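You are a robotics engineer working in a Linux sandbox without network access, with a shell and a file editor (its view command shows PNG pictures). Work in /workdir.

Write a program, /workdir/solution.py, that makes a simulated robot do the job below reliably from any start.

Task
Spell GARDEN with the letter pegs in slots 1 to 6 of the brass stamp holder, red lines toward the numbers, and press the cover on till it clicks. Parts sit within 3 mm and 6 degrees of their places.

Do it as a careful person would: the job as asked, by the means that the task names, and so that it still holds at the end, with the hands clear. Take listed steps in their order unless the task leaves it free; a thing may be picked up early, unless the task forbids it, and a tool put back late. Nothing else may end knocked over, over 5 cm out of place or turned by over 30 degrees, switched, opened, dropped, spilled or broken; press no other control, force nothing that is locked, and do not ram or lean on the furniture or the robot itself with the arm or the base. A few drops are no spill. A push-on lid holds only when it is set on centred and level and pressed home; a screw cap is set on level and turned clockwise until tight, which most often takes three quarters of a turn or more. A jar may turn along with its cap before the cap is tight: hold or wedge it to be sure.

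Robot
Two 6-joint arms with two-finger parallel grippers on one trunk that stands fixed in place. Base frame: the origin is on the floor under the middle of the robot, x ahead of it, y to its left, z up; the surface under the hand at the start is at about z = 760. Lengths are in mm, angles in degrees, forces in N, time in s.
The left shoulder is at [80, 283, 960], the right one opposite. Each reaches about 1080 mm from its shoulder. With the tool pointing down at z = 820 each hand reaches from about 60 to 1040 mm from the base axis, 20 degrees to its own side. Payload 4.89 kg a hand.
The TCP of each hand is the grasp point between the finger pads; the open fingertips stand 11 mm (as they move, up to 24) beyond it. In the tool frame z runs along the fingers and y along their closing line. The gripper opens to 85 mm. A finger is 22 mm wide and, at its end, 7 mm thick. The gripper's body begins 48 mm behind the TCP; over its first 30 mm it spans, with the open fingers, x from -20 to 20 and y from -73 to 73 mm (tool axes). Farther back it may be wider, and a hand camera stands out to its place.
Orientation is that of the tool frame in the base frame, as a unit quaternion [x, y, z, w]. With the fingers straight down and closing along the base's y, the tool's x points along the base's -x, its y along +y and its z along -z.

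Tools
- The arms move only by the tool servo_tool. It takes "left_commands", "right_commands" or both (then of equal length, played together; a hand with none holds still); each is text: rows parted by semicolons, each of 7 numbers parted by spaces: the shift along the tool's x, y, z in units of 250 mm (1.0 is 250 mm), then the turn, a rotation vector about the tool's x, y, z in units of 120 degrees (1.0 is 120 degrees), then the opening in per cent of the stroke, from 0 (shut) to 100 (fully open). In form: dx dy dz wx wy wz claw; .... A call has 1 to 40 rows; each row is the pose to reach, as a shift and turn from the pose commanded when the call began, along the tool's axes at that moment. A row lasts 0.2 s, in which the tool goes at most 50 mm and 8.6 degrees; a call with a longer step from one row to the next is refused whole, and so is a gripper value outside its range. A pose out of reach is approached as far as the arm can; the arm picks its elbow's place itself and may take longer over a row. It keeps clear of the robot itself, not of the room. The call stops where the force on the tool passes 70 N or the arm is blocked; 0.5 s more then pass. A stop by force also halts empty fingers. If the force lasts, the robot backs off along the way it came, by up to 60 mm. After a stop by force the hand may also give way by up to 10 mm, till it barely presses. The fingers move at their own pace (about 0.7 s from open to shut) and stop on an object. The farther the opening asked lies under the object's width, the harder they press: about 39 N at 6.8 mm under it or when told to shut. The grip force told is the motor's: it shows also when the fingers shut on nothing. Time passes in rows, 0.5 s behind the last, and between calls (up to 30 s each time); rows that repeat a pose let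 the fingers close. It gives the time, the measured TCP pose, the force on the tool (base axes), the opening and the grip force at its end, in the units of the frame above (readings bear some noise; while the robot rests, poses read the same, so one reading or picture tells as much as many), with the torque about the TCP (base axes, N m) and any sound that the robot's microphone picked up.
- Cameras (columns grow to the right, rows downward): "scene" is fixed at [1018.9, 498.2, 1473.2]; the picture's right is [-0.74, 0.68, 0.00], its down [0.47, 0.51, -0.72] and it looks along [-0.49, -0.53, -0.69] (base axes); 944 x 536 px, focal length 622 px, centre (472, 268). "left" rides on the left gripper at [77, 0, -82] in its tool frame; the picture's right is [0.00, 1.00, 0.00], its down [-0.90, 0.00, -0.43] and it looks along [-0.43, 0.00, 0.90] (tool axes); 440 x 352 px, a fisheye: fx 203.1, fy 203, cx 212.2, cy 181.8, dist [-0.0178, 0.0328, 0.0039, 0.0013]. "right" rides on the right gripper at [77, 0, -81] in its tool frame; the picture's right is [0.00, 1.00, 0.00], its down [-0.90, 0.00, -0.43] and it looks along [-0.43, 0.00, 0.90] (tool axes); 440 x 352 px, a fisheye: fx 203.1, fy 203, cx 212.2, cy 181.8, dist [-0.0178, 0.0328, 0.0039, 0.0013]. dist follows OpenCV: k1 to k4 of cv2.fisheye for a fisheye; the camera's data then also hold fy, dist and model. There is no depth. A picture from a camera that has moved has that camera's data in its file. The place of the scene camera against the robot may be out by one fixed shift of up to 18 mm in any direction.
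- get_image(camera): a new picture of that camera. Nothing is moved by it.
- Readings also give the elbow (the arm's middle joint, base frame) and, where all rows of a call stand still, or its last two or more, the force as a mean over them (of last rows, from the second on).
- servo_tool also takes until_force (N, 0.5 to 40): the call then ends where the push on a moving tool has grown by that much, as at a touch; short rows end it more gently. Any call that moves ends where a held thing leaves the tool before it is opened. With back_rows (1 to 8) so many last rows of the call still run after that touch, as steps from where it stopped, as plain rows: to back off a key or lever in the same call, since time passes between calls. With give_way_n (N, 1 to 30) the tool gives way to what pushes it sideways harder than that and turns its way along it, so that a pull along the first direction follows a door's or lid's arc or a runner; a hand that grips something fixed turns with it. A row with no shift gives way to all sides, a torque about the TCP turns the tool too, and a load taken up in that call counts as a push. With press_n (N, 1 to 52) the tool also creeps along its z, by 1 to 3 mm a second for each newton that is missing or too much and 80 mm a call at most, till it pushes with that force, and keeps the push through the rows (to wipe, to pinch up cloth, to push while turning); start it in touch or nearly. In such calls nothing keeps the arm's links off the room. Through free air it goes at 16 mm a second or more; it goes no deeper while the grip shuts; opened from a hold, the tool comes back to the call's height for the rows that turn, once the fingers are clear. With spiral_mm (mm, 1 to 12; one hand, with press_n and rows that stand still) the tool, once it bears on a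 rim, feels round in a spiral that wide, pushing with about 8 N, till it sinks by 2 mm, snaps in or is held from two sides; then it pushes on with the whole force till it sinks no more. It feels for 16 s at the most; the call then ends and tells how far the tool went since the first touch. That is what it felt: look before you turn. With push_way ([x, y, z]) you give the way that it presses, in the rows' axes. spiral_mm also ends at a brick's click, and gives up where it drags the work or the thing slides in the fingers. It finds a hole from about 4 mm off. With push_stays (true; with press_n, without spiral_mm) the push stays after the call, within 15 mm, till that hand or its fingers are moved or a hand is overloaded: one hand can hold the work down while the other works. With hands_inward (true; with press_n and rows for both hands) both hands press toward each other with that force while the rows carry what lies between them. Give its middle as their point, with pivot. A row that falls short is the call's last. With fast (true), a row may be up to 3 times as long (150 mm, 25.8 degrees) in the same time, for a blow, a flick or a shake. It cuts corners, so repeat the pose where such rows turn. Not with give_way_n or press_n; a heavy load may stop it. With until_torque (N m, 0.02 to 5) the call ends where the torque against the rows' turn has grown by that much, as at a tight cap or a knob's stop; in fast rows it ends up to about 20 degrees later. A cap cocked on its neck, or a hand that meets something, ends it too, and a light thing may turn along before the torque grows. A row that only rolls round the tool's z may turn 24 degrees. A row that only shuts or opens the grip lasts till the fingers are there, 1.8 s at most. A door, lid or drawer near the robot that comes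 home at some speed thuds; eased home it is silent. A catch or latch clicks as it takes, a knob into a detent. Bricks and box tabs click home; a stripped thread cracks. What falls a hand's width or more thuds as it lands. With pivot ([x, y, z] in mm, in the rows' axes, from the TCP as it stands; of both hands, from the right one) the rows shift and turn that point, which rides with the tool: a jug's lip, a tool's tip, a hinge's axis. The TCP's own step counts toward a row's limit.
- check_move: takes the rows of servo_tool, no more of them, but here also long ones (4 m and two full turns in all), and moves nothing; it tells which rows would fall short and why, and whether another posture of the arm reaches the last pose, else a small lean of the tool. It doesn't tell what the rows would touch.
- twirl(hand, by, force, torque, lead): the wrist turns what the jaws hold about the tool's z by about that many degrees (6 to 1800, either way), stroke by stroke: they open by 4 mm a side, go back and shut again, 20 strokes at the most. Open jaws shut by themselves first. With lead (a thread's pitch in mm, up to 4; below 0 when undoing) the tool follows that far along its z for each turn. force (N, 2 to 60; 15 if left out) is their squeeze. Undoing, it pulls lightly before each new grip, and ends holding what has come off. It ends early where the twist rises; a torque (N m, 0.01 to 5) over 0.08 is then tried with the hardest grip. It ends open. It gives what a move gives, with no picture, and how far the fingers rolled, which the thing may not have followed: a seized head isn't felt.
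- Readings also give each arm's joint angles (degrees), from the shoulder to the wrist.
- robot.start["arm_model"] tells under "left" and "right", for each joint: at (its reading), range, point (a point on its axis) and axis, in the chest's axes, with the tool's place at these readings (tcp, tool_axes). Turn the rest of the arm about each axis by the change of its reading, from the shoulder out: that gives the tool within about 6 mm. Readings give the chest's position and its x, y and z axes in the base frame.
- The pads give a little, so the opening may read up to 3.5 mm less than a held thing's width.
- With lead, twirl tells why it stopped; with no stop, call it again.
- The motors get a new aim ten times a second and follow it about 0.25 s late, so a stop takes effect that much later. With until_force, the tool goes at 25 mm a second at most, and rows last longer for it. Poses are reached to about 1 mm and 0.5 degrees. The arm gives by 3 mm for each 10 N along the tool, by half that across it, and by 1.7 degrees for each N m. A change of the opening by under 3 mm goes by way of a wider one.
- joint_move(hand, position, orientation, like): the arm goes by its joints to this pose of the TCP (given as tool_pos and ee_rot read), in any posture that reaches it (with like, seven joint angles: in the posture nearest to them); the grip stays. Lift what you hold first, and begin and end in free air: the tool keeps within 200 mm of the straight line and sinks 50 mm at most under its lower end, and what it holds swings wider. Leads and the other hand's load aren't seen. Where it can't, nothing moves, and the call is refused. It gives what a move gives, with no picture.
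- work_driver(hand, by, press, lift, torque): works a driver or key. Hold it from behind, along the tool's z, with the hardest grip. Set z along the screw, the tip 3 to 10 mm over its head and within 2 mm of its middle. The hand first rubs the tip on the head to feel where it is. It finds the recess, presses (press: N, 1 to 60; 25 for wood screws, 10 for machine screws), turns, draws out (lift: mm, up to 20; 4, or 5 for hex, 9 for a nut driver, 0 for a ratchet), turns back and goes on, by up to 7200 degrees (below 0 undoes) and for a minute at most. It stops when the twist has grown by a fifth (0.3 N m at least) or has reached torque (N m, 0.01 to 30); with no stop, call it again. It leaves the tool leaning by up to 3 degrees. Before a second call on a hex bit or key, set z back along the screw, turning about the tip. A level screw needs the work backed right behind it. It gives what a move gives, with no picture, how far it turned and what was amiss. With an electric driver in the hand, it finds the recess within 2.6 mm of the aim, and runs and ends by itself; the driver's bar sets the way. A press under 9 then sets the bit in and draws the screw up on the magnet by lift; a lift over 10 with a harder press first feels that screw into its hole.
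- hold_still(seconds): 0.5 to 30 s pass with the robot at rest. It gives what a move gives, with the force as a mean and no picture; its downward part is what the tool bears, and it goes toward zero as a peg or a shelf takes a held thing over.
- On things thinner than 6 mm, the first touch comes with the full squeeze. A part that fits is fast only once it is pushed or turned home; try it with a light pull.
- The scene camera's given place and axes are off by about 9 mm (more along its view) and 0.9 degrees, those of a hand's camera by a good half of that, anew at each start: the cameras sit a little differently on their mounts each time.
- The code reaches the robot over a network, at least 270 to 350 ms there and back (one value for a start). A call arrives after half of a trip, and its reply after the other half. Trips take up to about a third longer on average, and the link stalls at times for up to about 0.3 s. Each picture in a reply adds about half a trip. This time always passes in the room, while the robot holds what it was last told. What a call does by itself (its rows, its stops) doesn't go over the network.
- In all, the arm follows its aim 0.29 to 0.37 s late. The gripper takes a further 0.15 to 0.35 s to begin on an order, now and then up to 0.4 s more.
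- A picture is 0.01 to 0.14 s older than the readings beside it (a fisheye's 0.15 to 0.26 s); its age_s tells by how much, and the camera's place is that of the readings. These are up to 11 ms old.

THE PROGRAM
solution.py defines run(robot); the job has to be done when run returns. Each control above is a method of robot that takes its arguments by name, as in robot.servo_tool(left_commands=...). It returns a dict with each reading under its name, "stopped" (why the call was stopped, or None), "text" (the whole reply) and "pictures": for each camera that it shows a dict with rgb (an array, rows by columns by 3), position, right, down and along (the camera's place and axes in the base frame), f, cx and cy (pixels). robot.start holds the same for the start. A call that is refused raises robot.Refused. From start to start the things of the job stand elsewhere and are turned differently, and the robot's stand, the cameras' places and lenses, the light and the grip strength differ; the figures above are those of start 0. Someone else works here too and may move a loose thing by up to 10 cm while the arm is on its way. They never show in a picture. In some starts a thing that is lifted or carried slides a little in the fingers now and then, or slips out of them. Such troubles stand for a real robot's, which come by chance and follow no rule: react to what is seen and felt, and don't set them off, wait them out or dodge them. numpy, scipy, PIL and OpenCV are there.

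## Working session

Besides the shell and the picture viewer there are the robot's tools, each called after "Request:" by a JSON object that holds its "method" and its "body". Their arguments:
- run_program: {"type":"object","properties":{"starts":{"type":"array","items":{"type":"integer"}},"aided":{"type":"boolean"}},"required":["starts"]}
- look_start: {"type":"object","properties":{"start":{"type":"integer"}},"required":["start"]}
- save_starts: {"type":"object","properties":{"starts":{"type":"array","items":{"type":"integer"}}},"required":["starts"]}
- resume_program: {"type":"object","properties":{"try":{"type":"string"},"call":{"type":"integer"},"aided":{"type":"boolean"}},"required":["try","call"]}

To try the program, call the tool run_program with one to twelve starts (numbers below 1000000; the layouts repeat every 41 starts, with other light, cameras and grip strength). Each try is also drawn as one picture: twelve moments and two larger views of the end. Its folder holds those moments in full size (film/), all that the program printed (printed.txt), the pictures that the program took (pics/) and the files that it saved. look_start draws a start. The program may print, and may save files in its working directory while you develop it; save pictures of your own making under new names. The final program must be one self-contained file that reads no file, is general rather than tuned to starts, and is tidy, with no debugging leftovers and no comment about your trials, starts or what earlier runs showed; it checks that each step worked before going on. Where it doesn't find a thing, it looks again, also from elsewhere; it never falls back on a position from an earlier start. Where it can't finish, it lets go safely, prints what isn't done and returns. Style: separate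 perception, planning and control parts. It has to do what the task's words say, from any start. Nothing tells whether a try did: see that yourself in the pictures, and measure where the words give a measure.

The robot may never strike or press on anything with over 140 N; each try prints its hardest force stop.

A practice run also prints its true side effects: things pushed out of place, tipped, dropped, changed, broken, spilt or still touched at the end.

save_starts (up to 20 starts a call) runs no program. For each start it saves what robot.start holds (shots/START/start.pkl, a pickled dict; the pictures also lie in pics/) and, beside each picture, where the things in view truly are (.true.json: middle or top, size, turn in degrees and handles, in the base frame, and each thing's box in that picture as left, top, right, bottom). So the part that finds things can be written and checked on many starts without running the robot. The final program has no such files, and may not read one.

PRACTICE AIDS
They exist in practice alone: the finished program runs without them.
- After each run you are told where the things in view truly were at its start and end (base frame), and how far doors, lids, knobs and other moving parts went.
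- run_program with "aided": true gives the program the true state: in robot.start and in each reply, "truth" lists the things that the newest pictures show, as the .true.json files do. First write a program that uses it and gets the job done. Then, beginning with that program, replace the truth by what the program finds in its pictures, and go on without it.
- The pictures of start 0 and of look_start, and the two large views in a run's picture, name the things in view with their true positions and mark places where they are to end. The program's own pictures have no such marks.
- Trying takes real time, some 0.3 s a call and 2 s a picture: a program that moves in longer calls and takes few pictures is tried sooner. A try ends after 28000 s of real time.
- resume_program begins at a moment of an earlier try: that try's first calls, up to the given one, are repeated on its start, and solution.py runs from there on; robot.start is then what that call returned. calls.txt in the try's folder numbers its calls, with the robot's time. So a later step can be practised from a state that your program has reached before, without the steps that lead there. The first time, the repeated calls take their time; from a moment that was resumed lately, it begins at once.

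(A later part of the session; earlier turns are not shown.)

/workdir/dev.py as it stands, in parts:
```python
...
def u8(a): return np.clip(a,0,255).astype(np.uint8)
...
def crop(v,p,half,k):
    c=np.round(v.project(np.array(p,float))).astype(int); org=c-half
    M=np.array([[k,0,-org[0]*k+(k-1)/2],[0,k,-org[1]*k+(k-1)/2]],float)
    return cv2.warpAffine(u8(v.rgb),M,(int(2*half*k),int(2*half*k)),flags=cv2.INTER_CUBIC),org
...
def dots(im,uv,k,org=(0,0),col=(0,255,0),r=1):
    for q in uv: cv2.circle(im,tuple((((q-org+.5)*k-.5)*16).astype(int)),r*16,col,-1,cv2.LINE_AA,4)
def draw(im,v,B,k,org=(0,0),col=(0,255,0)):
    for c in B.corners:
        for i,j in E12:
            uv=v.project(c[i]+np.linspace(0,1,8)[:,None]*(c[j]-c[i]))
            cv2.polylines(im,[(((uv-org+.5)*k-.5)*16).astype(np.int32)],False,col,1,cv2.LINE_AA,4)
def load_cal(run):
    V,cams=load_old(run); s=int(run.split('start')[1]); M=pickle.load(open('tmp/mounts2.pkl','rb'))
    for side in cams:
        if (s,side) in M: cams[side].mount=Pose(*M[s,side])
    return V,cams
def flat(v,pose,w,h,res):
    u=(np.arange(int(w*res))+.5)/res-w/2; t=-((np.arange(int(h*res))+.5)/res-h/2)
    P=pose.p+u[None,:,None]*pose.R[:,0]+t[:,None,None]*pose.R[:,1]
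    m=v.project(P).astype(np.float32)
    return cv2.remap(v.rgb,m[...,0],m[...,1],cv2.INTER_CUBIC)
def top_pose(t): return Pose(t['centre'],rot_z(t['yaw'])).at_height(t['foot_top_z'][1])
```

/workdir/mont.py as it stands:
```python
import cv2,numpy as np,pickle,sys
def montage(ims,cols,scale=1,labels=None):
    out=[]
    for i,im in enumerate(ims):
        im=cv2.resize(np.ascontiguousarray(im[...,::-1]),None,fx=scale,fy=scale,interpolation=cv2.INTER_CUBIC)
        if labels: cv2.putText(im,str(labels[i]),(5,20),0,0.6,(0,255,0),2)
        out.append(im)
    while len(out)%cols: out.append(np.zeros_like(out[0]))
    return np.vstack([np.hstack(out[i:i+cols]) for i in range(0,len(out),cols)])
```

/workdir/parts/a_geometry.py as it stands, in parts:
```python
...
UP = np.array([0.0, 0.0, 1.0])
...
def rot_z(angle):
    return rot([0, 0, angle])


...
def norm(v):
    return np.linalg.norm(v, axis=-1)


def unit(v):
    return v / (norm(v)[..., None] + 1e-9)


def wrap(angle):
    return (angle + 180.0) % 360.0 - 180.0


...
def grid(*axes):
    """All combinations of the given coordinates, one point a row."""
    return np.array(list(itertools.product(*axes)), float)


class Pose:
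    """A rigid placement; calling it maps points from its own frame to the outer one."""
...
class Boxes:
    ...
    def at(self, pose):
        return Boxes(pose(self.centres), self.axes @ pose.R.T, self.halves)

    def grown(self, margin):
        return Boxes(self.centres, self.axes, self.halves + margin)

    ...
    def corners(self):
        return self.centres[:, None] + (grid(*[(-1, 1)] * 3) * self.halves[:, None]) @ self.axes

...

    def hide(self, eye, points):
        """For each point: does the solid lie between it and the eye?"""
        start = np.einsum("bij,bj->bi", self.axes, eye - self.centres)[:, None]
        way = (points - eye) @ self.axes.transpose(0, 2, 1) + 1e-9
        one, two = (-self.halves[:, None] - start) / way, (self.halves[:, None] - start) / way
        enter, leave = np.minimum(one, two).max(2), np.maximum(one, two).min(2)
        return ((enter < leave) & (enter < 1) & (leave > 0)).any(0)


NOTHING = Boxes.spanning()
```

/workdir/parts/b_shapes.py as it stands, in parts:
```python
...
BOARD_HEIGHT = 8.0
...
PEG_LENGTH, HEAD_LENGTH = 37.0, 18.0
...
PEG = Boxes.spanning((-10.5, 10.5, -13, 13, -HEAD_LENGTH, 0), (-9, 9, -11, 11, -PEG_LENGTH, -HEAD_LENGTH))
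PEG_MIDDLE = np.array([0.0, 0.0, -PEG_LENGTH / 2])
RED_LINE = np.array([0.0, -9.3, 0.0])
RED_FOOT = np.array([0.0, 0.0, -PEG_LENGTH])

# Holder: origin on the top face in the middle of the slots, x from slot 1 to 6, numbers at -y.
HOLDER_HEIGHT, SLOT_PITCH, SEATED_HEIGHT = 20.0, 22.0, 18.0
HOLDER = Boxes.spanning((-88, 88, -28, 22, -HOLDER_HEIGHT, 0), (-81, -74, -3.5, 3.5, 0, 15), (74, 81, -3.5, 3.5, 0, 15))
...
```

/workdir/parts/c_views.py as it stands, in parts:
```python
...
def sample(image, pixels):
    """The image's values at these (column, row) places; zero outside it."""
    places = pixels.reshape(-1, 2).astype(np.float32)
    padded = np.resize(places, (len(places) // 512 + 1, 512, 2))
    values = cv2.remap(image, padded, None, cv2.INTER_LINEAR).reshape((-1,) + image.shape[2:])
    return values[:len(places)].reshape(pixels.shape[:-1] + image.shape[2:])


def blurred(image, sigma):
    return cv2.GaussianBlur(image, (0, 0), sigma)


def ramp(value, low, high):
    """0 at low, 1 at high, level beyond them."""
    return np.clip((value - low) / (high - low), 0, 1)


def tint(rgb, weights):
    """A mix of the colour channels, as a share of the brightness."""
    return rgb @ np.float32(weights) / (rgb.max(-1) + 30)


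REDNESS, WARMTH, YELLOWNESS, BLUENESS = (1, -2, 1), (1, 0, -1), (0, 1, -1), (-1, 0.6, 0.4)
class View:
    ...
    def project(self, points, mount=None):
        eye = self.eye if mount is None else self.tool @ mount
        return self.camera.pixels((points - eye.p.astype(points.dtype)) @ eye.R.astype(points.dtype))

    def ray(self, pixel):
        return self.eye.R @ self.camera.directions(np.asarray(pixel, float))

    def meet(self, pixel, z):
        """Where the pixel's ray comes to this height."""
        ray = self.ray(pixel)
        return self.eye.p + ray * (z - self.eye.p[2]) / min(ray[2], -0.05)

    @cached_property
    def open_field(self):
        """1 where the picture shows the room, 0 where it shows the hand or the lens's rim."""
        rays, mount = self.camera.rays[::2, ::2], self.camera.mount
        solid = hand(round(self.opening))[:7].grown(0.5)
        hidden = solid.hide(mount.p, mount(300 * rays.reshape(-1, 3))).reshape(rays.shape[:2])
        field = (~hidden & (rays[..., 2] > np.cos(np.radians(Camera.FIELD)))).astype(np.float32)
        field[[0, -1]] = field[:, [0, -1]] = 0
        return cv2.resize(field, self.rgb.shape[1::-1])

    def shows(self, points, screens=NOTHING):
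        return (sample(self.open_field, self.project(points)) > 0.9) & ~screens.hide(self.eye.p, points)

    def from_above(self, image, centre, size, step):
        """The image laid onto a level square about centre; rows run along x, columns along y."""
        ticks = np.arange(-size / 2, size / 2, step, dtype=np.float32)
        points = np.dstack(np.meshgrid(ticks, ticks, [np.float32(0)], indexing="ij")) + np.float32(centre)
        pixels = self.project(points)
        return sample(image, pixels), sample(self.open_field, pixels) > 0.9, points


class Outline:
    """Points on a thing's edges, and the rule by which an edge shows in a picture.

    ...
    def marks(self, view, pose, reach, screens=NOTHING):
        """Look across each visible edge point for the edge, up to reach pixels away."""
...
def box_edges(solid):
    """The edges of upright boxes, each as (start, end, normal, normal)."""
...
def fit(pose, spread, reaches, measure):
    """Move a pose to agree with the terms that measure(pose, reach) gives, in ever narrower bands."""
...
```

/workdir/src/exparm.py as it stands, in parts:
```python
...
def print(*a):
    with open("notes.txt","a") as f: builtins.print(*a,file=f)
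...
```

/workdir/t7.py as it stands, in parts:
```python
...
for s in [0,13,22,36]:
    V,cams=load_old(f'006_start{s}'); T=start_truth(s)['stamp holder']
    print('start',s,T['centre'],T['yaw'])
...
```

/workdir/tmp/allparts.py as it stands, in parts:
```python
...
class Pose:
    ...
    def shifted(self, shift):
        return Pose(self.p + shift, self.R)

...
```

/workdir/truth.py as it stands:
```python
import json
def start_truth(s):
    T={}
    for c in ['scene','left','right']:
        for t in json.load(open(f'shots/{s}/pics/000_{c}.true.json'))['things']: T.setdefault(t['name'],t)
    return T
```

View /workdir/tmp/a.png

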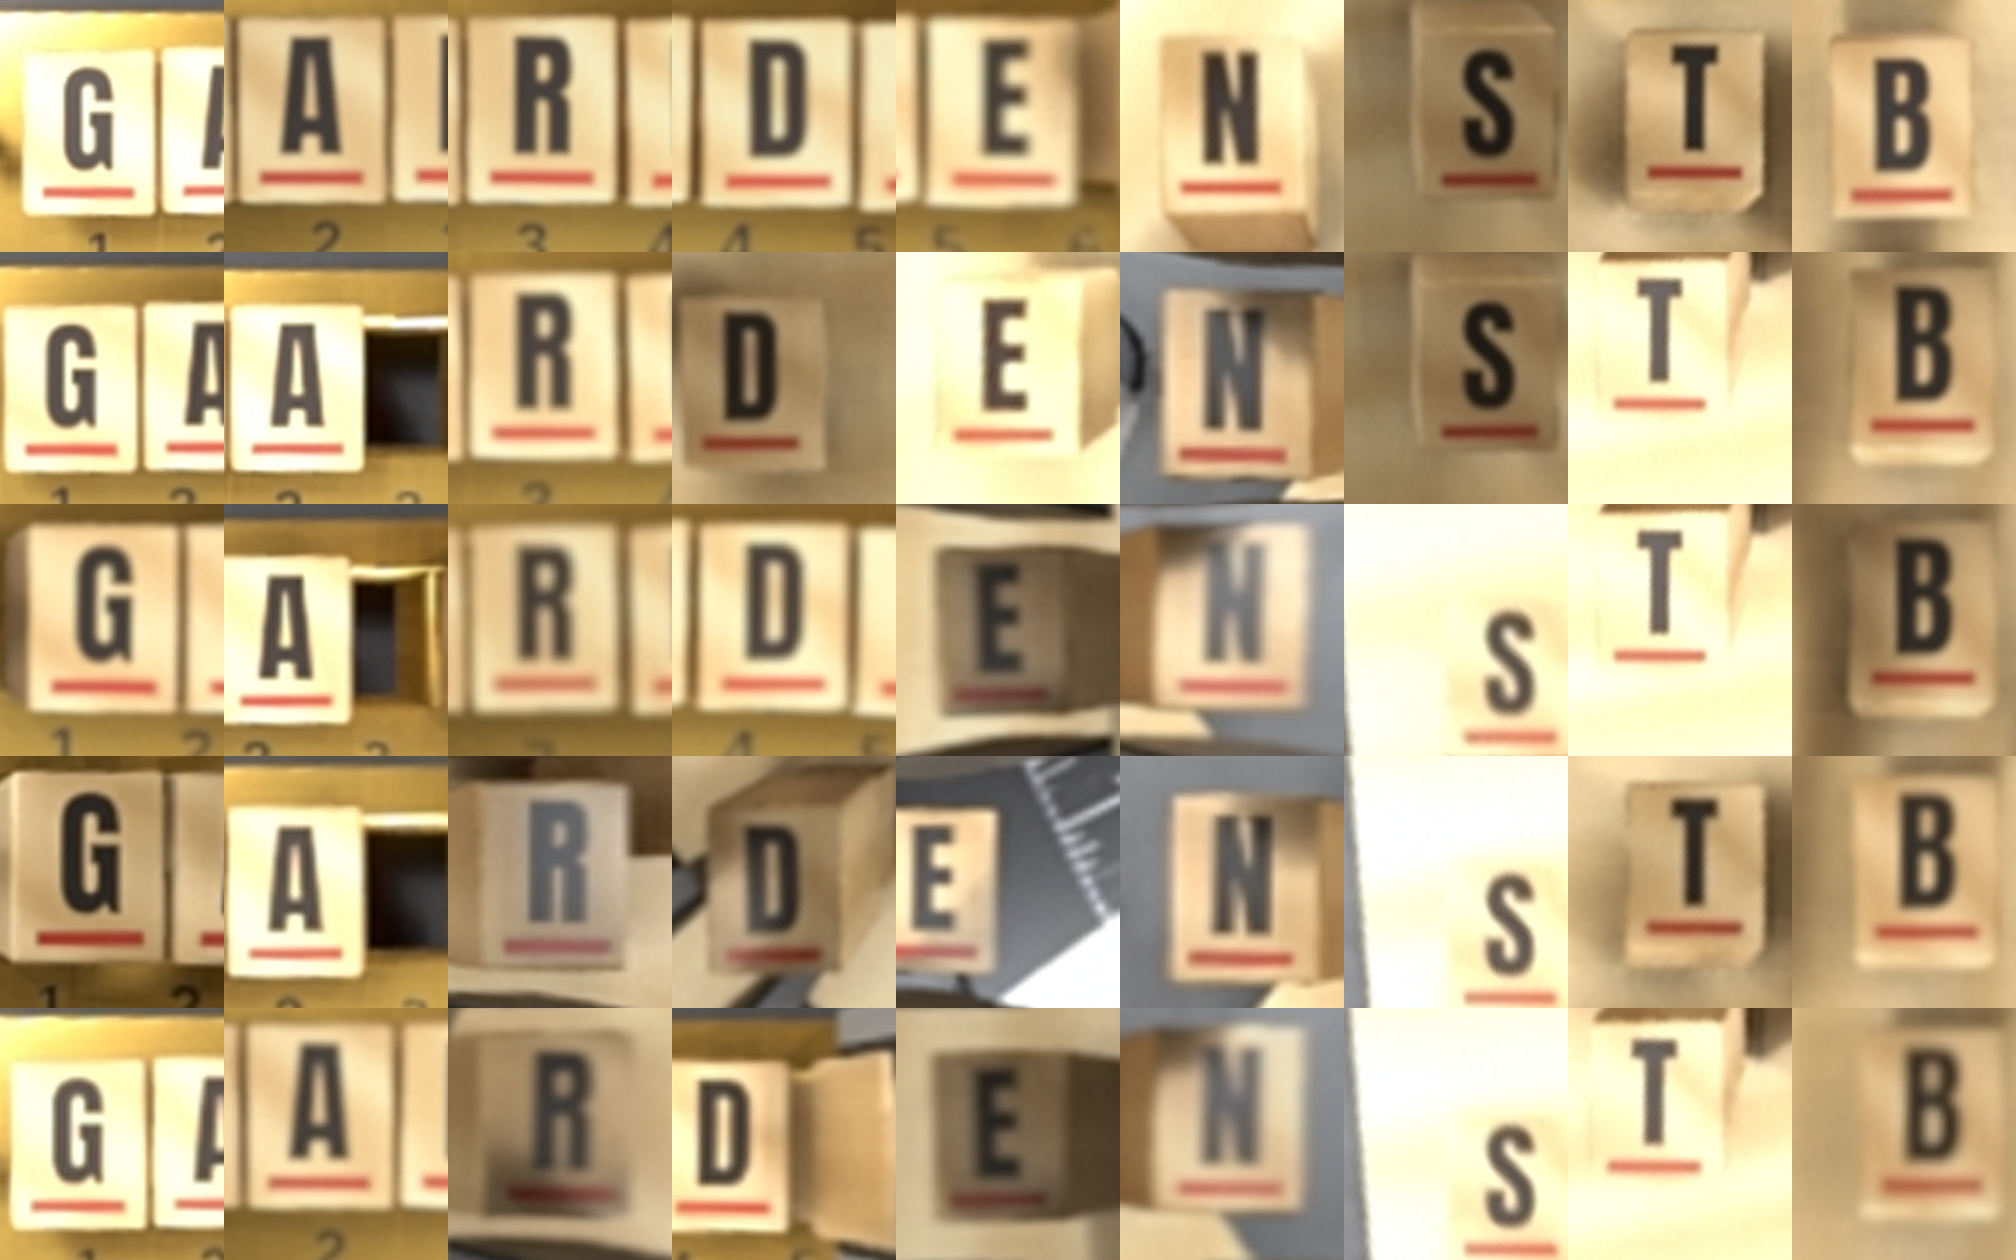

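```bash
cd /workdir && python - <<'E'
s=open('parts/a_geometry.py').read()
a=s.index('    def hide('); b=s.index('NOTHING =')
s=s[:a]+'''    def hide(self, eye, points):
        """For each point: does the solid lie between it and the eye?"""
        ways = points - eye
        hidden = np.zeros(ways.shape[:-1], bool)
        for centre, axes, half in zip(self.centres, self.axes, self.halves):
            enter, leave = 0.0, 1.0
            for axis, extent in zip(axes, half):
                speed = 1 / (ways @ axis + 1e-9)
                middle, span = (centre - eye) @ axis * speed, extent * np.abs(speed)
                enter, leave = np.maximum(enter, middle - span), np.minimum(leave, middle + span)
            hidden |= enter < leave
        return hidden


'''+s[b:]
open('parts/a_geometry.py','w').write(s)
s=open('parts/c_views.py').read()
s=s.replace('''    def shows(self''','''    @cached_property
    def redness(self):
        return tint(blurred(self.rgb, 0.7), REDNESS)

    @cached_property
    def cues(self):
        """Per pixel: how wooden, how red, how green-bright, and whether the room shows."""
        wooden = ramp(tint(self.rgb, WARMTH), 0.04, 0.14) * ramp(self.redness, 0.3, 0.15)
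        wooden = np.maximum(wooden, 0.7 * ramp(self.rgb[..., 0], 240, 252))
        return np.dstack([wooden, ramp(self.redness, 0.02, 0.25), blurred(self.rgb[..., 1], 0.8), self.open_field])

    @cached_property
    def slopes(self):
        """Per pixel: the gradients of brightness and of warmth, along columns and rows."""
        rgb = blurred(self.rgb, 1.0)
        layers = [np.log(rgb[..., 1] + 25), 2 * tint(rgb, WARMTH)]
        return np.dstack([slope for layer in layers for slope in np.gradient(layer)[::-1]])

    def grain(self, point):
        """The size of a pixel at this point."""
        return norm(point - self.eye.p) / self.camera.focal[0]

    def shows(self''')
open('parts/c_views.py','w').write(s)
s=open('parts/b_shapes.py').read()
s=s.replace("RED_LINE = np.array([0.0, -9.3, 0.0])","RED_LINE = np.array([0.0, -9.5, 0.0])")
s=s.replace('''
# Holder:''','''GLYPH_MIDDLE, GLYPH_HEIGHT, GLYPH_STROKE = 2.05, 16.3, 2.5
GLYPHS = {
    "G": [[(2.6, 3.6), (2.6, 5.3), (1.2, 7), (-1.2, 7), (-2.6, 5.3), (-2.6, -5.3), (-1.2, -7), (0.8, -7), (2.6, -5)],
          [(2.8, -8), (2.8, -0.6), (1, -0.6)]],
    "A": [[(-3.2, -8), (-0.6, 8)], [(3.2, -8), (0.6, 8)], [(-2, -3.6), (2, -3.6)]],
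    "R": [[(-2.7, -8), (-2.7, 8)], [(-2.7, 7), (1, 7), (2.5, 5.5), (2.5, 2), (1, 0.4), (-2.7, 0.4)],
          [(1, 0.4), (2.6, -1.3), (2.7, -8)]],
    "D": [[(-2.6, -8), (-2.6, 8)], [(-2.6, 7), (0.8, 7), (2.6, 5), (2.6, -5), (0.8, -7), (-2.6, -7)]],
    "E": [[(-1.9, -8), (-1.9, 8)], [(-2, 7), (2.2, 7)], [(-2, 0.4), (1.3, 0.4)], [(-2, -7), (2.2, -7)]],
    "N": [[(-3, -8), (-3, 8)], [(-2.4, 8), (2.4, -8)], [(3, -8), (3, 8)]],
    "S": [[(2.4, 4.2), (2.2, 5.6), (1, 7), (-1, 7), (-2.4, 5.5), (-2.4, 3.2), (2.5, -2.8), (2.5, -5.5), (1, -7),
           (-1, -7), (-2.4, -5.5), (-2.6, -3.8)]],
    "T": [[(-2.4, 7), (2.4, 7)], [(0, 7), (0, -8)]],
    "B": [[(-2.7, -8), (-2.7, 8)], [(-2.7, 7), (0.8, 7), (2.3, 5.5), (2.3, 2.4), (0.8, 0.6), (-2.7, 0.6)],
          [(0.8, 0.6), (2.7, -1.5), (2.7, -5.3), (1, -7), (-2.7, -7)]],
}

# Holder:''')
open('parts/b_shapes.py','w').write(s)
E
cat > parts/e_pegs.py <<'E'


# ======================================================================================
# Perception: the pegs
# ======================================================================================

@dataclass
class Peg:
    """A peg as last seen; letter is None while its face is unread."""
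    pose: Pose
    letter: str | None
    evidence: float = 0.0

    @property
    def middle(self):
        return self.pose(PEG_MIDDLE)

    @property
    def solid(self):
        return PEG.at(self.pose)

    @property
    def upright(self):
        return self.pose.R[2, 2] > 0.985


FACE_STEP = 0.75
FACE_X, FACE_Y = FACE_STEP * np.arange(-11, 12), FACE_STEP * np.arange(-15, 16)
FACE_POINTS = grid(FACE_X, FACE_Y, [0])


@lru_cache(maxsize=None)
def print_on(letter):
    """How much the print darkens a peg's face, on a grid four times as fine as FACE_POINTS."""
    if letter is None:
        return np.mean([print_on(each) for each in GLYPHS], 0)
    x, y = np.meshgrid(np.linspace(FACE_X[0], FACE_X[-1], 4 * len(FACE_X) - 3),
                       np.linspace(FACE_Y[0], FACE_Y[-1], 4 * len(FACE_Y) - 3), indexing="ij")
    points, away = np.dstack([x, y - GLYPH_MIDDLE]), np.inf
    for stroke in GLYPHS[letter]:
        for a, b in itertools.pairwise(np.array(stroke, float)):
            share = np.clip((points - a) @ (b - a) / norm(b - a) ** 2, 0, 1)
            away = np.minimum(away, norm(points - a - share[..., None] * (b - a)))
    ink = ramp(np.maximum(away - GLYPH_STROKE / 2, np.abs(points[..., 1]) - GLYPH_HEIGHT / 2), 0.1, -0.1)
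    line = ramp(np.maximum(np.abs(x) - 7.1, np.abs(y - RED_LINE[1]) - 0.8), 0.1, -0.1)
    return np.float32(ink + 0.75 * line)


def expected_face(letter, blur_x, blur_y):
    fine = cv2.GaussianBlur(print_on(letter), (0, 0), sigmaX=4 * blur_y / FACE_STEP, sigmaY=4 * blur_x / FACE_STEP)
    return -fine[::4, ::4].ravel()


def standard(values):
    return unit(values - values.mean(-1, keepdims=True))


class FaceMatch:
    """Compares the face of a peg in one view with the print of a letter, shading aside."""

    def __init__(self, view, pose, screens=NOTHING):
        self.view = view
        seen = view.shows(pose(FACE_POINTS), screens)
        facing = unit(view.eye.p - pose.p) @ pose.R[:, 2]
        self.usable = facing > 0.3 and seen.mean() > 0.8
        if self.usable:
            self.seen, self.points = seen, FACE_POINTS[seen]
            pixels_per_mm = norm(view.project(pose(np.eye(3)[:2])) - view.project(pose.p))
            self.blur, self.sharpness = 0.85 / pixels_per_mm, np.sqrt(pixels_per_mm.prod())
            x, y, _ = self.points.T
            self.shading = np.linalg.qr(np.c_[np.ones(len(x)), x, y, x * y])[0]

    def detail(self, values):
        return unit(values - self.shading @ (values @ self.shading))

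    def observed(self, pose):
        return self.detail(sample(self.view.rgb, self.view.project(pose(self.points)))[:, 1])

    def expected(self, letter):
        return self.detail(expected_face(letter, *self.blur)[self.seen])

    def term(self, letter):
        expected = self.expected(letter)
        return lambda pose: 25 * self.sharpness * (self.observed(pose) - expected)


def face_matches(views, pose, screens=NOTHING):
    return [match for match in (FaceMatch(view, pose, screens) for view in views) if match.usable]


def read_letter(views, pose, screens=NOTHING):
    """The letter on a peg's face and its likeness, or None where the views leave it in doubt."""
    matches = face_matches(views, pose, screens)
    if not matches:
        return None, 0.0
    seen = [match.observed(pose) for match in matches]
    likeness = {letter: np.average([face @ match.expected(letter) for match, face in zip(matches, seen)],
                                   weights=[match.sharpness ** 4 for match in matches]) for letter in GLYPHS}
    second, best = sorted(likeness, key=likeness.get)[-2:]
    sure = likeness[best] > 0.75 and 1 - likeness[second] > 1.15 * (1 - likeness[best])
    return best if sure else None, likeness[best]


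PEG_EDGES = [edge for edge in box_edges(PEG[:1]) + box_edges(PEG[1:]) if np.abs(edge[0][:2]).max() > 12
             or min(edge[0][2], edge[1][2]) < -HEAD_LENGTH]
PEG_OUTLINE = Outline(PEG_EDGES, 4.0, lambda inner, outer: norm(inner - outer) / 1.5, solid=PEG)


def fit_peg(views, pose, letter, spread, reaches=(3, 2, 2), screens=NOTHING):
    def measure(at, reach):
        faces = [match.term(letter) for match in face_matches(views, at, screens)]
        return faces + [PEG_OUTLINE.marks(view, at, reach, screens) for view in views]
    return fit(pose, spread, reaches, measure)


EDGE_PROBES = np.array([[a + share * (b - a) for share in (0.2, 0.5, 0.8)] for a, b, _, _ in PEG_EDGES])
WOOD_PROBES = np.vstack([grid((-w, w), (-7, 7), z) for w, z in ((10.5, (-4, -14)), (9, (-23, -31)))]
                        + [grid((-5.5, 5.5), (-w, w), z) for w, z in ((13, (-4, -14)), (11, (-23, -31)))])
FOOT_PROBES = grid((-6, 0, 6), (-8, 0, 8), [-PEG_LENGTH])
RIM_PROBES = np.vstack([grid((-9, 9), (-7, 0, 7), [1 - PEG_LENGTH]), grid((-5, 0, 5), (-11, 11), [1 - PEG_LENGTH])])
LINE_PROBES = RED_LINE + grid((-4, 0, 4), [0], [0])
PRINT_CHOICE = np.flatnonzero((np.abs(FACE_POINTS[:, :2] / FACE_STEP % 3) < 0.5).all(1))
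PRINT_LOOK = standard(expected_face(None, 1.3, 1.3)[PRINT_CHOICE])


def peg_evidence(view, R, p):
    """How well a view bears out each of many peg poses: above zero for, below zero against."""
    R, p = np.float32(R), np.float32(p)
    eye = np.einsum("ni,nij->nj", np.float32(view.eye.p) - p, R)
    solid = PEG.grown(-0.4)

    def probe(points):
        pixels = view.project(np.float32(points) @ R.transpose(0, 2, 1) + p[:, None])
        cues = sample(view.cues, pixels)
        return pixels, cues, (cues[..., 3] > 0.9) & ~solid.hide(eye[:, None], points)

    def mean(values, seen):
        return (values * seen).sum(1) / (seen.sum(1) + 1e-3)

    pixels, _, seen = probe(EDGE_PROBES.reshape(-1, 3))
    pixels, seen = pixels.reshape(len(p), -1, 3, 2), seen.reshape(len(p), -1, 3)
    along = pixels[:, :, 2] - pixels[:, :, 0]
    slopes = (sample(view.slopes, pixels) * seen[..., None]).sum(2) / (seen.sum(2)[..., None] + 1e-3)
    steep = norm(slopes[..., 0::2] * unit(along)[..., 1:] - slopes[..., 1::2] * unit(along)[..., :1])
    edges = mean(steep / (steep + 0.05) - 0.4, seen.sum(2) * norm(along))
    _, cues, seen = probe(WOOD_PROBES)
    wood = mean(cues[..., 0] - 1, seen)
    _, cues, seen = probe(RIM_PROBES)
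    rim = mean(cues[..., 1] - 0.1, seen) * (R[:, 2, 2] < 0.9)
    facing = unit(eye - PEG_MIDDLE)[:, 2]
    _, cues, seen = probe(FOOT_PROBES)
    foot = mean(cues[..., 1] - 0.6, seen) * ramp(-facing, 0.1, 0.45)
    _, cues, seen = probe(FACE_POINTS[PRINT_CHOICE])
    face = (standard(cues[..., 2]) @ PRINT_LOOK - 0.5) * ramp(seen.mean(1), 0.7, 0.9)
    _, cues, seen = probe(LINE_PROBES)
    face = (face + 0.3 * mean(cues[..., 1] - 0.2, seen)) * ramp(facing, 0.15, 0.5)
    return 3 * edges + 2 * wood + 0.5 * rim + 1.5 * foot + 2 * face


def best_views(views, point, count):
    """The views that show a point closest."""
    near = point + grid((-12, 12), (-12, 12), [0])
    return sorted((view for view in views if view.shows(near).all()), key=lambda view: view.grain(point))[:count]


def red_spots(view, table):
    """The middles of the small red patches in a view, as pixels, the reddest first."""
    above = view.redness - cv2.medianBlur(np.uint8(np.clip(128 + 250 * view.redness, 0, 255)), 15) / 250 + 128 / 250
    red = ((above > 0.09) & (view.redness > 0.02) | (view.redness > 0.3)) & (view.rgb[..., 0] > 55)
    red &= (view.open_field > 0.9) & (view.rgb[..., 0] - view.rgb[..., 2] > 20)
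    _, _, stats, middles = cv2.connectedComponentsWithStats(np.uint8(red))
    spots = []
    for area, pixel in zip(stats[1:, cv2.CC_STAT_AREA], middles[1:]):
        grain = view.grain(view.meet(pixel, table + 25))
        if area >= 4 and 6 < area * grain ** 2 < 700 and grain < 1.8:
            spots.append((grain, view, pixel))
    return spots


def turns(leans, rolls, yaws):
    return Rotation.from_euler("ZYZ", grid(yaws, leans, rolls), degrees=True).as_matrix()


STANDING = turns([0], [0], range(0, 360, 12))
FALLEN = np.concatenate([turns([55, 87], range(0, 360, 90), range(0, 360, 15)), turns([180], [0], range(0, 180, 15))])


def guesses(view, pixel, table, attitudes):
    """Resting poses of a peg that put one of its red parts at this pixel."""
    eye, ray = view.eye.p, view.ray(pixel)
    lowest = (attitudes[:, 2] @ PEG.corners.reshape(-1, 3).T).min(1)
    rim = RED_FOOT + UP + attitudes[:, 2] * [9, 11, 0]
    R, p = [], []
    for anchor, shown in ((RED_LINE, -ray @ attitudes[..., 2].T > 0.1), (RED_FOOT, ray @ attitudes[..., 2].T > 0.1),
                          (rim, (np.abs(ray @ attitudes[..., 2].T) < 0.6) & (attitudes[:, 2, 2] < 0.9))):
        arm = np.einsum("nij,nj->ni", attitudes, np.broadcast_to(anchor, rim.shape))
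        for level in (table, table + BOARD_HEIGHT):
            R.append(attitudes[shown])
            p.append((eye + ray * ((level - lowest + arm[:, 2] - eye[2]) / ray[2])[:, None] - arm)[shown])
    return np.concatenate(R), np.concatenate(p)


def search_peg(views, R, p, spread):
    """The pose best borne out near the guesses, by trying ever smaller random changes."""
    random, score = np.random.default_rng(0), np.zeros(0)
    kept_R, kept_p = R[:0], p[:0]
    for keep, scale in ((12, 1.0), (8, 0.7), (4, 0.5), (2, 0.3), (1, 0.0)):
        score = np.r_[score, np.mean([np.maximum(peg_evidence(view, R, p), -0.5) for view in views], 0)]
        best = np.argsort(-score)[:keep]
        kept_R, kept_p, score = np.r_[kept_R, R][best], np.r_[kept_p, p][best], score[best]
        if score[0] < -0.25:
            break
        parent = np.arange(200) % len(best)
        step = random.normal(size=(200, 6)) * spread * scale
        R = Rotation.from_rotvec(step[:, 3:], degrees=True).as_matrix() @ kept_R[parent]
        p = kept_p[parent] + (kept_R[parent] - R) @ PEG_MIDDLE + step[:, :3]
    return Pose(kept_p[0], kept_R[0]), score[0]


def refine_peg(views, pose, screens=NOTHING):
    """Fit a peg closely and read it."""
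    if pose.R[2, 2] > 0.985:
        pose, spread = Pose(pose.p, rot_z(pose.yaw)), [3, 3, 2, 0, 0, 6]
    else:
        spread = [3, 3, 2, 4, 4, 6]
    pose = fit_peg(views, pose, None, spread, screens=screens)
    options = [Pose(pose.p, pose.R @ rot_z(turn)) for turn in (0, 180)]
    pose = max(options, key=lambda option: read_letter(views, option, screens)[1])
    letter = read_letter(views, pose, screens)[0]
    if letter:
        pose = fit_peg(views, pose, letter, spread, (2, 2), screens)
        letter = read_letter(views, pose, screens)[0]
    return Peg(pose, letter, np.mean([max(peg_evidence(view, pose.R[None], pose.p[None])[0], -0.5) for view in views]))


def find_pegs(views, table, wanted, known=NOTHING):
    """The pegs in these views, among the places that wanted(point) accepts; known things are passed over."""
    spots = sorted((spot for view in views for spot in red_spots(view, table)), key=lambda spot: spot[0])
    pegs = []
    for attitudes, spread in ((STANDING, [1.5, 1.5, 0.7, 0, 0, 5]), (FALLEN, [2, 2, 1, 4, 4, 7])):
        for _, view, pixel in spots:
            point = view.meet(pixel, table + 25)
            explained = sum((peg.solid for peg in pegs), known).grown(3.0)
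            if not wanted(point) or explained.hide(view.eye.p, view.meet(pixel, table)[None])[0]:
                continue
            chosen = best_views(views, point, 3) or [view]
            pose, score = search_peg(chosen, *guesses(view, pixel, table, attitudes), np.array(spread))
            if score > 0.3:
                peg = refine_peg(chosen, pose)
                apart = all(norm(peg.middle - other.middle) > 18 for other in pegs)
                if apart and (peg.evidence > 0.5 or peg.letter) and (peg.letter or attitudes is FALLEN):
                    pegs.append(peg)
    return pegs
E
cat > t10.py <<'E'
from dev import *
def report(pegs,T,V=None):
    left={n[7].upper():t for n,t in T.items() if 'peg' in n}; out=[]
    for p in pegs:
        k=min(left,key=lambda k:norm(p.middle-left[k]['centre']),default=None)
        tilt=np.degrees(np.arccos(p.pose.R[2,2]))
        if k is None or norm(p.middle-left[k]['centre'])>15: out.append(f'  FALSE {p.letter} {p.middle} tilt {tilt:.0f} ev {p.evidence:.2f}'); continue
        t=left.pop(k)
        lk=read_letter(best_views(V,p.middle,3),p.pose)[1] if V else 0
        out.append(f"  {k}{'=' if k==p.letter else '!'}{p.letter} d {p.middle-t['centre']} yaw {wrap(p.pose.yaw-t['yaw']):.1f} tilt {tilt:.0f}/{t['tilt']} ev {p.evidence:.2f} like {lk:.2f}")
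    for k,t in left.items(): out.append(f"  MISSED {k} {t['centre']} tilt {t['tilt']}")
    return '\n'.join(out)
if __name__=='__main__':
  for s in [0,13,22,36]:
    V,cams=load_cal(f'006_start{s}'); T=start_truth(s)
    W=[v for v in V if v.tag[0]=='s']
    t=time.time(); pegs=find_pegs(W,760,lambda p:420<p[0]<920 and abs(p[1])<650)
    print('start',s,'time %.1f'%(time.time()-t)); print(report(pegs,T,W))
E
python t10.py
```

```text
start 0 time 3.4
  T=T d [-0.66  0.37 -1.86] yaw -0.7 tilt 0/0 ev 0.64 like 0.91
  S=S d [-0.34 -0.07 -1.29] yaw -0.2 tilt 0/0 ev 1.07 like 0.92
  E=E d [-0.98  0.52 -1.2 ] yaw 0.4 tilt 0/0 ev 0.80 like 0.94
  B=B d [-1.15 -0.39  0.59] yaw -0.0 tilt 0/0 ev 1.11 like 0.96
  N=N d [-1.17  0.03  0.01] yaw 1.3 tilt 0/0 ev 0.90 like 0.95
  D!None d [-11.58  -0.71   1.61] yaw -4.6 tilt 38/0 ev 0.53 like 0.83
  A=A d [-1.62 -0.35 -0.5 ] yaw 103.3 tilt 91/90 ev 1.25 like 0.88
  R!None d [-0.09  0.01 -3.78] yaw 0.7 tilt 179/180 ev 1.89 like 0.00
  G!None d [ 0.04  0.48 -2.64] yaw -148.0 tilt 86/81 ev 1.36 like 0.00
start 13 time 3.0
  S=S d [-0.06  0.09 -0.09] yaw 1.0 tilt 0/0 ev 0.83 like 0.96
  T=T d [-0.57  0.44  0.4 ] yaw 1.6 tilt 0/0 ev 0.64 like 0.95
  N=N d [-0.18 -0.62  0.33] yaw 0.6 tilt 0/0 ev 1.11 like 0.95
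  B=B d [-0.43 -0.38  0.78] yaw -0.4 tilt 0/0 ev 1.22 like 0.97
  G=G d [-0.29 -0.07 -0.54] yaw -0.3 tilt 0/0 ev 1.39 like 0.94
  A!None d [-0.9   0.77  0.07] yaw -133.4 tilt 90/90 ev 1.03 like 0.00
  E!None d [0.21 0.21 0.35] yaw -168.0 tilt 92/90 ev 1.30 like 0.82
  MISSED R [534.0, -107.0, 786.0] tilt 0
  MISSED D [569.0, 299.0, 786.0] tilt 0
start 22 time 2.7
  B=B d [-0.56  0.64 -0.21] yaw 0.5 tilt 0/0 ev 1.00 like 0.91
  G=G d [-0.4   0.24  0.97] yaw 0.1 tilt 0/0 ev 1.16 like 0.95
  E=E d [0.57 0.5  0.9 ] yaw -1.5 tilt 0/0 ev 1.12 like 0.95
  T=T d [-0.61  0.09  0.  ] yaw -0.1 tilt 0/0 ev 0.92 like 0.97
  S=S d [-0.41 -0.15  0.65] yaw 1.1 tilt 0/0 ev 0.87 like 0.94
  N!None d [-0.35  0.03  0.05] yaw 121.8 tilt 93/90 ev 1.08 like 0.00
  D!None d [-0.63 -0.77 -0.05] yaw 178.9 tilt 84/82 ev 1.03 like 0.00
  A!None d [ 1.37 -0.76 -0.97] yaw 4.1 tilt 95/90 ev 1.48 like 0.00
  MISSED R [605.0, -340.0, 786.0] tilt 0
start 36 time 3.3
  E=E d [-0.7   0.    0.26] yaw -0.6 tilt 0/0 ev 1.72 like 0.95
  S=S d [0.19 0.35 0.44] yaw 0.7 tilt 0/0 ev 1.06 like 0.94
  T=T d [-0.31  0.05  0.44] yaw -0.2 tilt 0/0 ev 0.72 like 0.94
  D=D d [-0.73  0.11  0.64] yaw 0.7 tilt 0/0 ev 0.92 like 0.92
  G=G d [-0.37  0.31 -0.13] yaw -0.2 tilt 0/0 ev 1.15 like 0.92
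  B=B d [-1.58 -0.04  3.22] yaw -1.5 tilt 0/0 ev 0.60 like 0.86
  A=A d [-0.14  0.56  0.04] yaw 0.4 tilt 0/0 ev 1.03 like 0.93
  R=R d [-1.23 -0.46  1.63] yaw 0.7 tilt 0/0 ev 1.33 like 0.95
  N=N d [-0.78  0.54 -0.56] yaw 7.1 tilt 47/50 ev 1.09 like 0.88
```

```bash
cd /workdir && cat > t11.py <<'E'
from dev import *
ims=[];L=[]
for s,c in [(0,'d'),(13,'r'),(13,'d'),(22,'r')]:
    V,cams=load_cal(f'006_start{s}'); t=start_truth(s)[f'letter {c} peg']; P=top_pose(t)
    W=best_views([v for v in V if v.tag[0]=='s'],P.p,4)
    for v in W:
        im,org=crop(v,P.p,32,6); sp=[x[2] for x in red_spots(v,760)]
        dots(im,sp,6,org,(0,0,255),4); draw(im,v,PEG.at(P)[:1],6,org)
        ev=peg_evidence(v,P.R[None],P.p[None])[0]
        line=sample(v.redness,v.project(P(LINE_PROBES)))
        ims.append(im); L.append(f'{c} g{v.grain(P.p):.2f} ev{ev:.2f} r{line.mean():.2f} {read_letter([v],P)[1]:.2f}')
    while len(ims)%4: ims.append(im*0); L.append('')
    print(refine_peg(W[:3],P))
cv2.imwrite('tmp/a.png',montage(ims,4,1,L))
E
python t11.py
```

```text
Peg(pose=<allparts.Pose object at 0x7f8bd6d4b890>, letter='D', evidence=np.float64(1.1365674057699184))
Peg(pose=<allparts.Pose object at 0x7f8bf01e66f0>, letter=None, evidence=np.float64(1.2903347241951542))
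Peg(pose=<allparts.Pose object at 0x7f8be2ddecf0>, letter=None, evidence=np.float64(0.8608393930757293))
Peg(pose=<allparts.Pose object at 0x7f8bf01e66f0>, letter=None, evidence=np.float64(1.1006850687642988))
```

View /workdir/tmp/a.png

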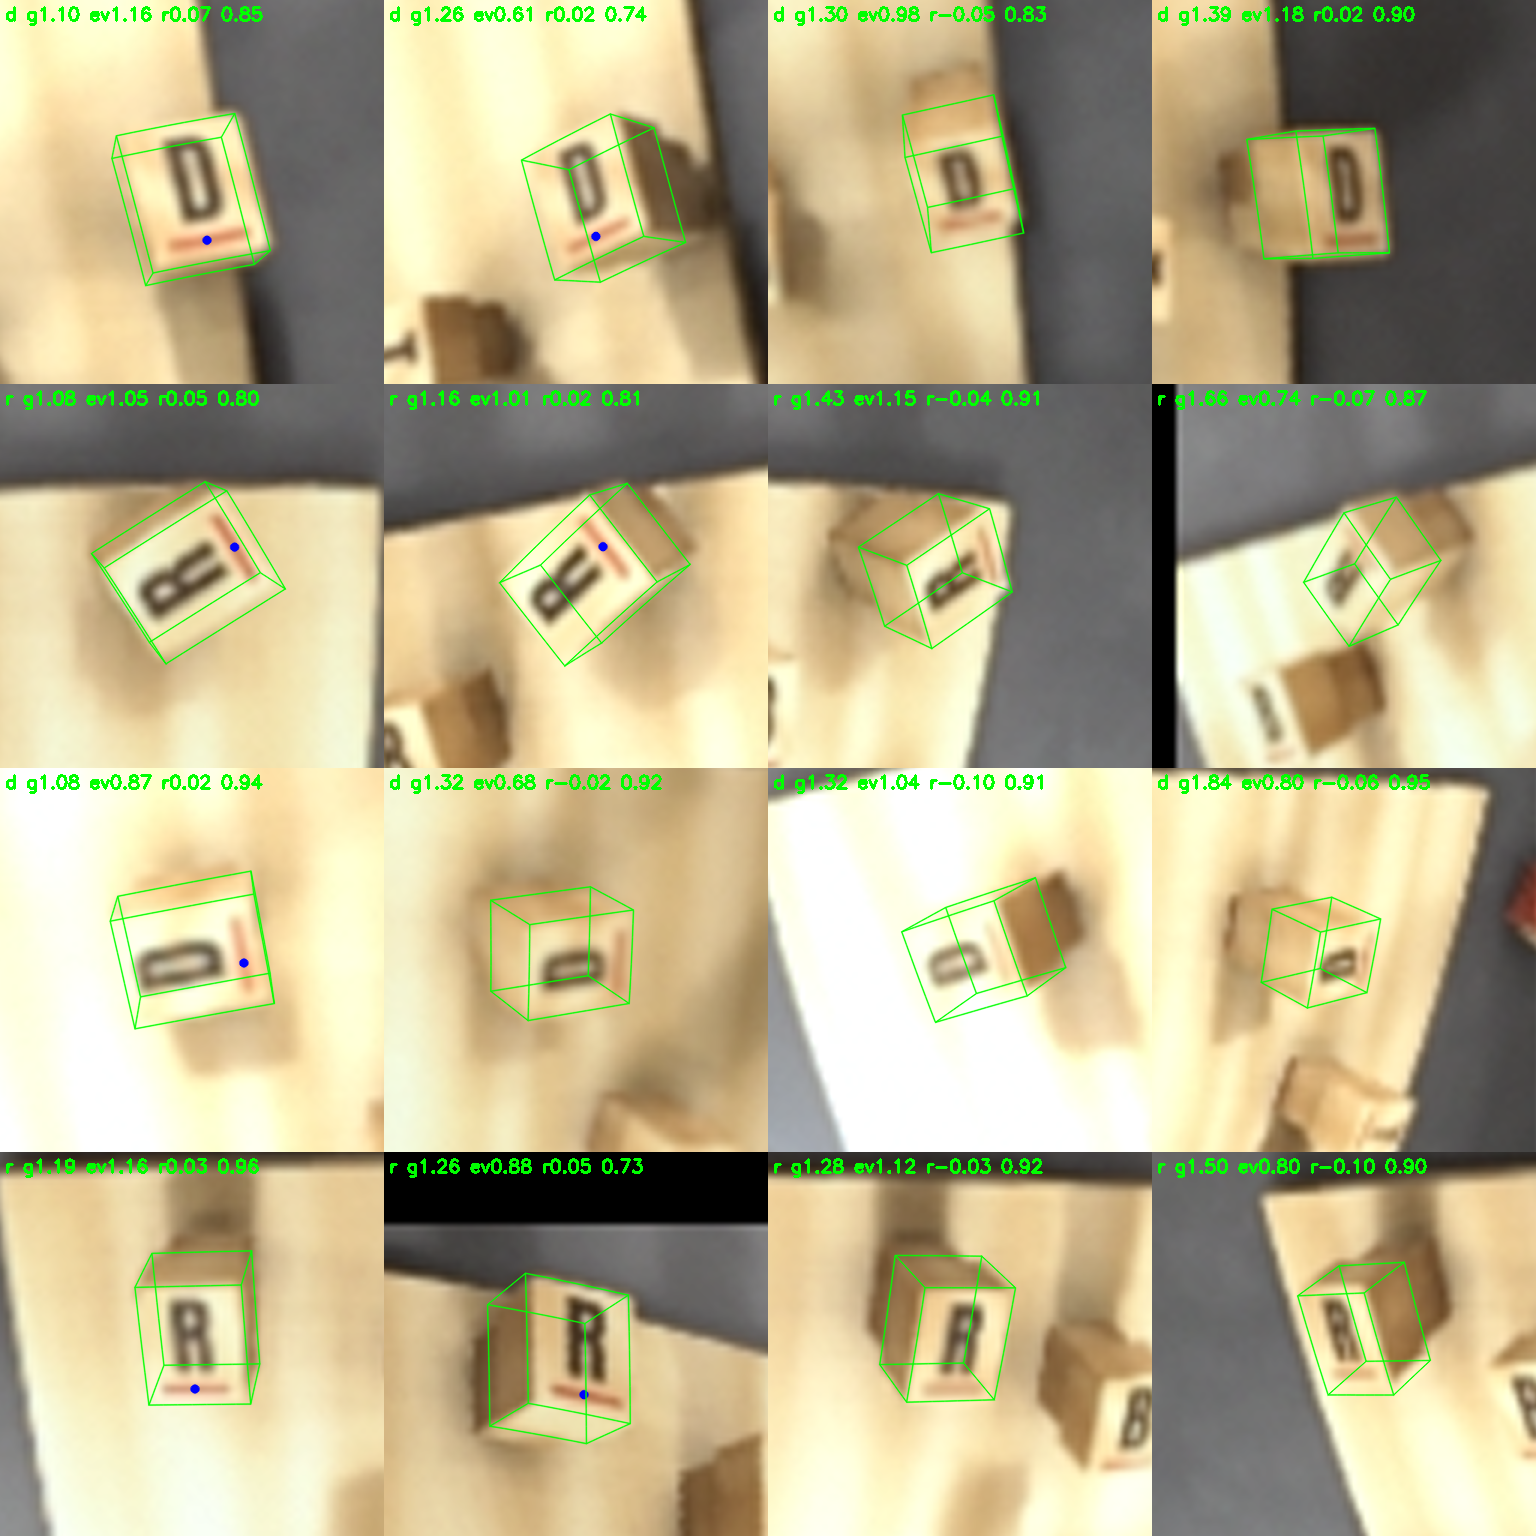

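```bash
cd /workdir && cat > t12.py <<'E'
from dev import *
import allparts as A
from scipy.optimize import least_squares
S={c:[] for c in GLYPHS}
for run in ['005_start0','006_start0','006_start13','006_start22','006_start36','007_start1','007_start7']:
    V,cams=load_cal(run); s=int(run.split('start')[1]); T=start_truth(s)
    for v in V:
        if run[:3]=='007':
            if not v.truth: continue
            T={t['name']:t for t in v.truth}
        for c in GLYPHS:
            t=T.get(f'letter {c.lower()} peg')
            if not t or t['tilt']: continue
            P=top_pose(t)
            m=FaceMatch(v,P)
            if not m.usable or m.sharpness<0.8 or not m.seen.all(): continue
            e=m.expected(c); r=8 if run[:3]=='007' else 2
            P=max((P.shifted([dx,dy,0]) for dx in range(-r,r+1) for dy in range(-r,r+1)),key=lambda p:m.observed(p)@e)
            P=fit(P,[3,3,8,0,0,3],(1,1,1,1),lambda p,r:[m.term(c)])
            lk=m.observed(P)@e
            if lk>.85: S[c].append([m,P,lk])
print({c:(len(S[c]),round(np.mean([x[2] for x in S[c]]),3)) for c in S})
for c in S: S[c]=sorted(S[c],key=lambda x:-x[0].sharpness)[:24]
def total(cs,obs): 
    A.print_on.cache_clear()
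    return np.concatenate([(o-m.expected(c))*m.sharpness for c in cs for (m,P,_),o in zip(S[c],obs[c])])
for it in range(2):
    obs={c:[m.observed(P) for m,P,_ in S[c]] for c in S}
    base={id(m):m.blur.copy() for c in S for m,_,_ in S[c]}
    def g(x):
        A.GLYPH_MIDDLE,A.GLYPH_HEIGHT,A.GLYPH_STROKE=x[:3]
        for c in S:
            for m,_,_ in S[c]: m.blur=base[id(m)]*x[3]
        return total(S,obs)
    o=least_squares(g,[A.GLYPH_MIDDLE,A.GLYPH_HEIGHT,A.GLYPH_STROKE,1.],diff_step=.01,max_nfev=6); g(o.x); print(o.x)
    for c in S:
        G0=GLYPHS[c]; keys=sorted({p for st in G0 for p in st}); x0=np.array(keys,float).ravel()
        def f(x):
            d=dict(zip(keys,map(tuple,(x0+x-10).reshape(-1,2)))); GLYPHS[c]=[[d[p] for p in st] for st in G0]
            return np.r_[total([c],obs),(x-10)*.15]
        o=least_squares(f,np.zeros(len(x0))+10,diff_step=.005,max_nfev=8); f(o.x)
        GLYPHS[c]=[[(round(float(a),1),round(float(b),1)) for a,b in st] for st in GLYPHS[c]]; A.print_on.cache_clear()
        for x in S[c]:
            x[1]=fit(x[1],[3,3,8,0,0,3],(1,1),lambda p,r:[x[0].term(c)]); x[2]=x[0].observed(x[1])@x[0].expected(c)
    print({c:round(float(np.mean([x[2] for x in S[c]])),3) for c in S})
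for c in S: print(f'    "{c}": {GLYPHS[c]},')
ims=[]
for c in S:
    a=np.mean([flat(m.view,P,24,28,8) for m,P,_ in S[c][:10]],0); ims.append(u8(a))
for c in S:
    t=cv2.resize(print_on(c).T[::-1],(132,180)); im=np.full((224,192),200.); im[22:202,30:162]-=170*t; ims.append(u8(np.dstack([im]*3)))
cv2.imwrite('tmp/a.png',montage(ims,9,1))
E
python t12.py | sed 's/np.float64//g'
```

```text
{'G': (32, (0.945)), 'A': (30, (0.94)), 'R': (18, (0.954)), 'D': (24, (0.948)), 'E': (32, (0.964)), 'N': (20, (0.945)), 'S': (15, (0.95)), 'T': (22, (0.948)), 'B': (17, (0.972))}
[ 1.97 15.86  2.62  1.16]
{'G': 0.967, 'A': 0.968, 'R': 0.974, 'D': 0.966, 'E': 0.966, 'N': 0.975, 'S': 0.973, 'T': 0.97, 'B': 0.979}
[ 1.95 15.93  2.64  0.93]
{'G': 0.968, 'A': 0.97, 'R': 0.977, 'D': 0.968, 'E': 0.967, 'N': 0.977, 'S': 0.975, 'T': 0.974, 'B': 0.98}
    "G": [[(2.4, 3.9), (2.1, 5.6), (1.2, 6.7), (-1.3, 6.6), (-2.4, 5.2), (-2.5, -5.0), (-1.7, -6.7), (1.2, -6.8), (2.2, -5.3)], [(2.2, -8.0), (2.4, -0.2), (1.4, -0.2)]],
    "A": [[(-2.8, -8.0), (-1.2, 8.3)], [(2.8, -8.0), (1.2, 7.9)], [(-2.0, -4.2), (2.0, -4.2)]],
    "R": [[(-2.4, -8.0), (-2.5, 8.0)], [(-2.8, 6.8), (1.9, 6.7), (2.3, 5.7), (2.4, 2.5), (1.1, 0.8), (-2.6, 0.9)], [(1.1, 0.8), (2.2, -1.4), (2.2, -8.0)]],
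    "D": [[(-2.3, -8.0), (-2.4, 8.0)], [(-2.6, 6.9), (0.7, 6.9), (2.3, 5.4), (2.4, -4.8), (0.7, -7.0), (-2.5, -7.1)]],
    "E": [[(-1.9, -8.0), (-1.8, 8.0)], [(-2.3, 7.0), (1.8, 6.7)], [(-1.9, 0.2), (1.3, 0.4)], [(-2.1, -7.0), (1.7, -6.6)]],
    "N": [[(-2.6, -8.0), (-2.5, 8.0)], [(-2.3, 8.0), (2.4, -8.0)], [(2.6, -8.0), (2.6, 8.0)]],
    "S": [[(2.3, 4.5), (2.0, 5.6), (0.8, 6.3), (-0.9, 6.3), (-2.0, 5.3), (-2.2, 2.8), (2.2, -2.1), (2.2, -5.3), (1.2, -6.9), (-1.0, -6.8), (-2.3, -5.5), (-2.3, -3.4)]],
    "T": [[(-2.3, 6.3), (2.2, 6.1)], [(0.1, 6.3), (-0.1, -8.0)]],
    "B": [[(-2.6, -8.0), (-2.5, 8.0)], [(-3.1, 7.3), (1.0, 6.9), (2.2, 5.8), (2.1, 2.7), (1.1, 0.9), (-2.5, 0.8)], [(1.1, 0.9), (2.5, -1.5), (2.4, -5.3), (0.9, -6.8), (-2.8, -7.3)]],
```

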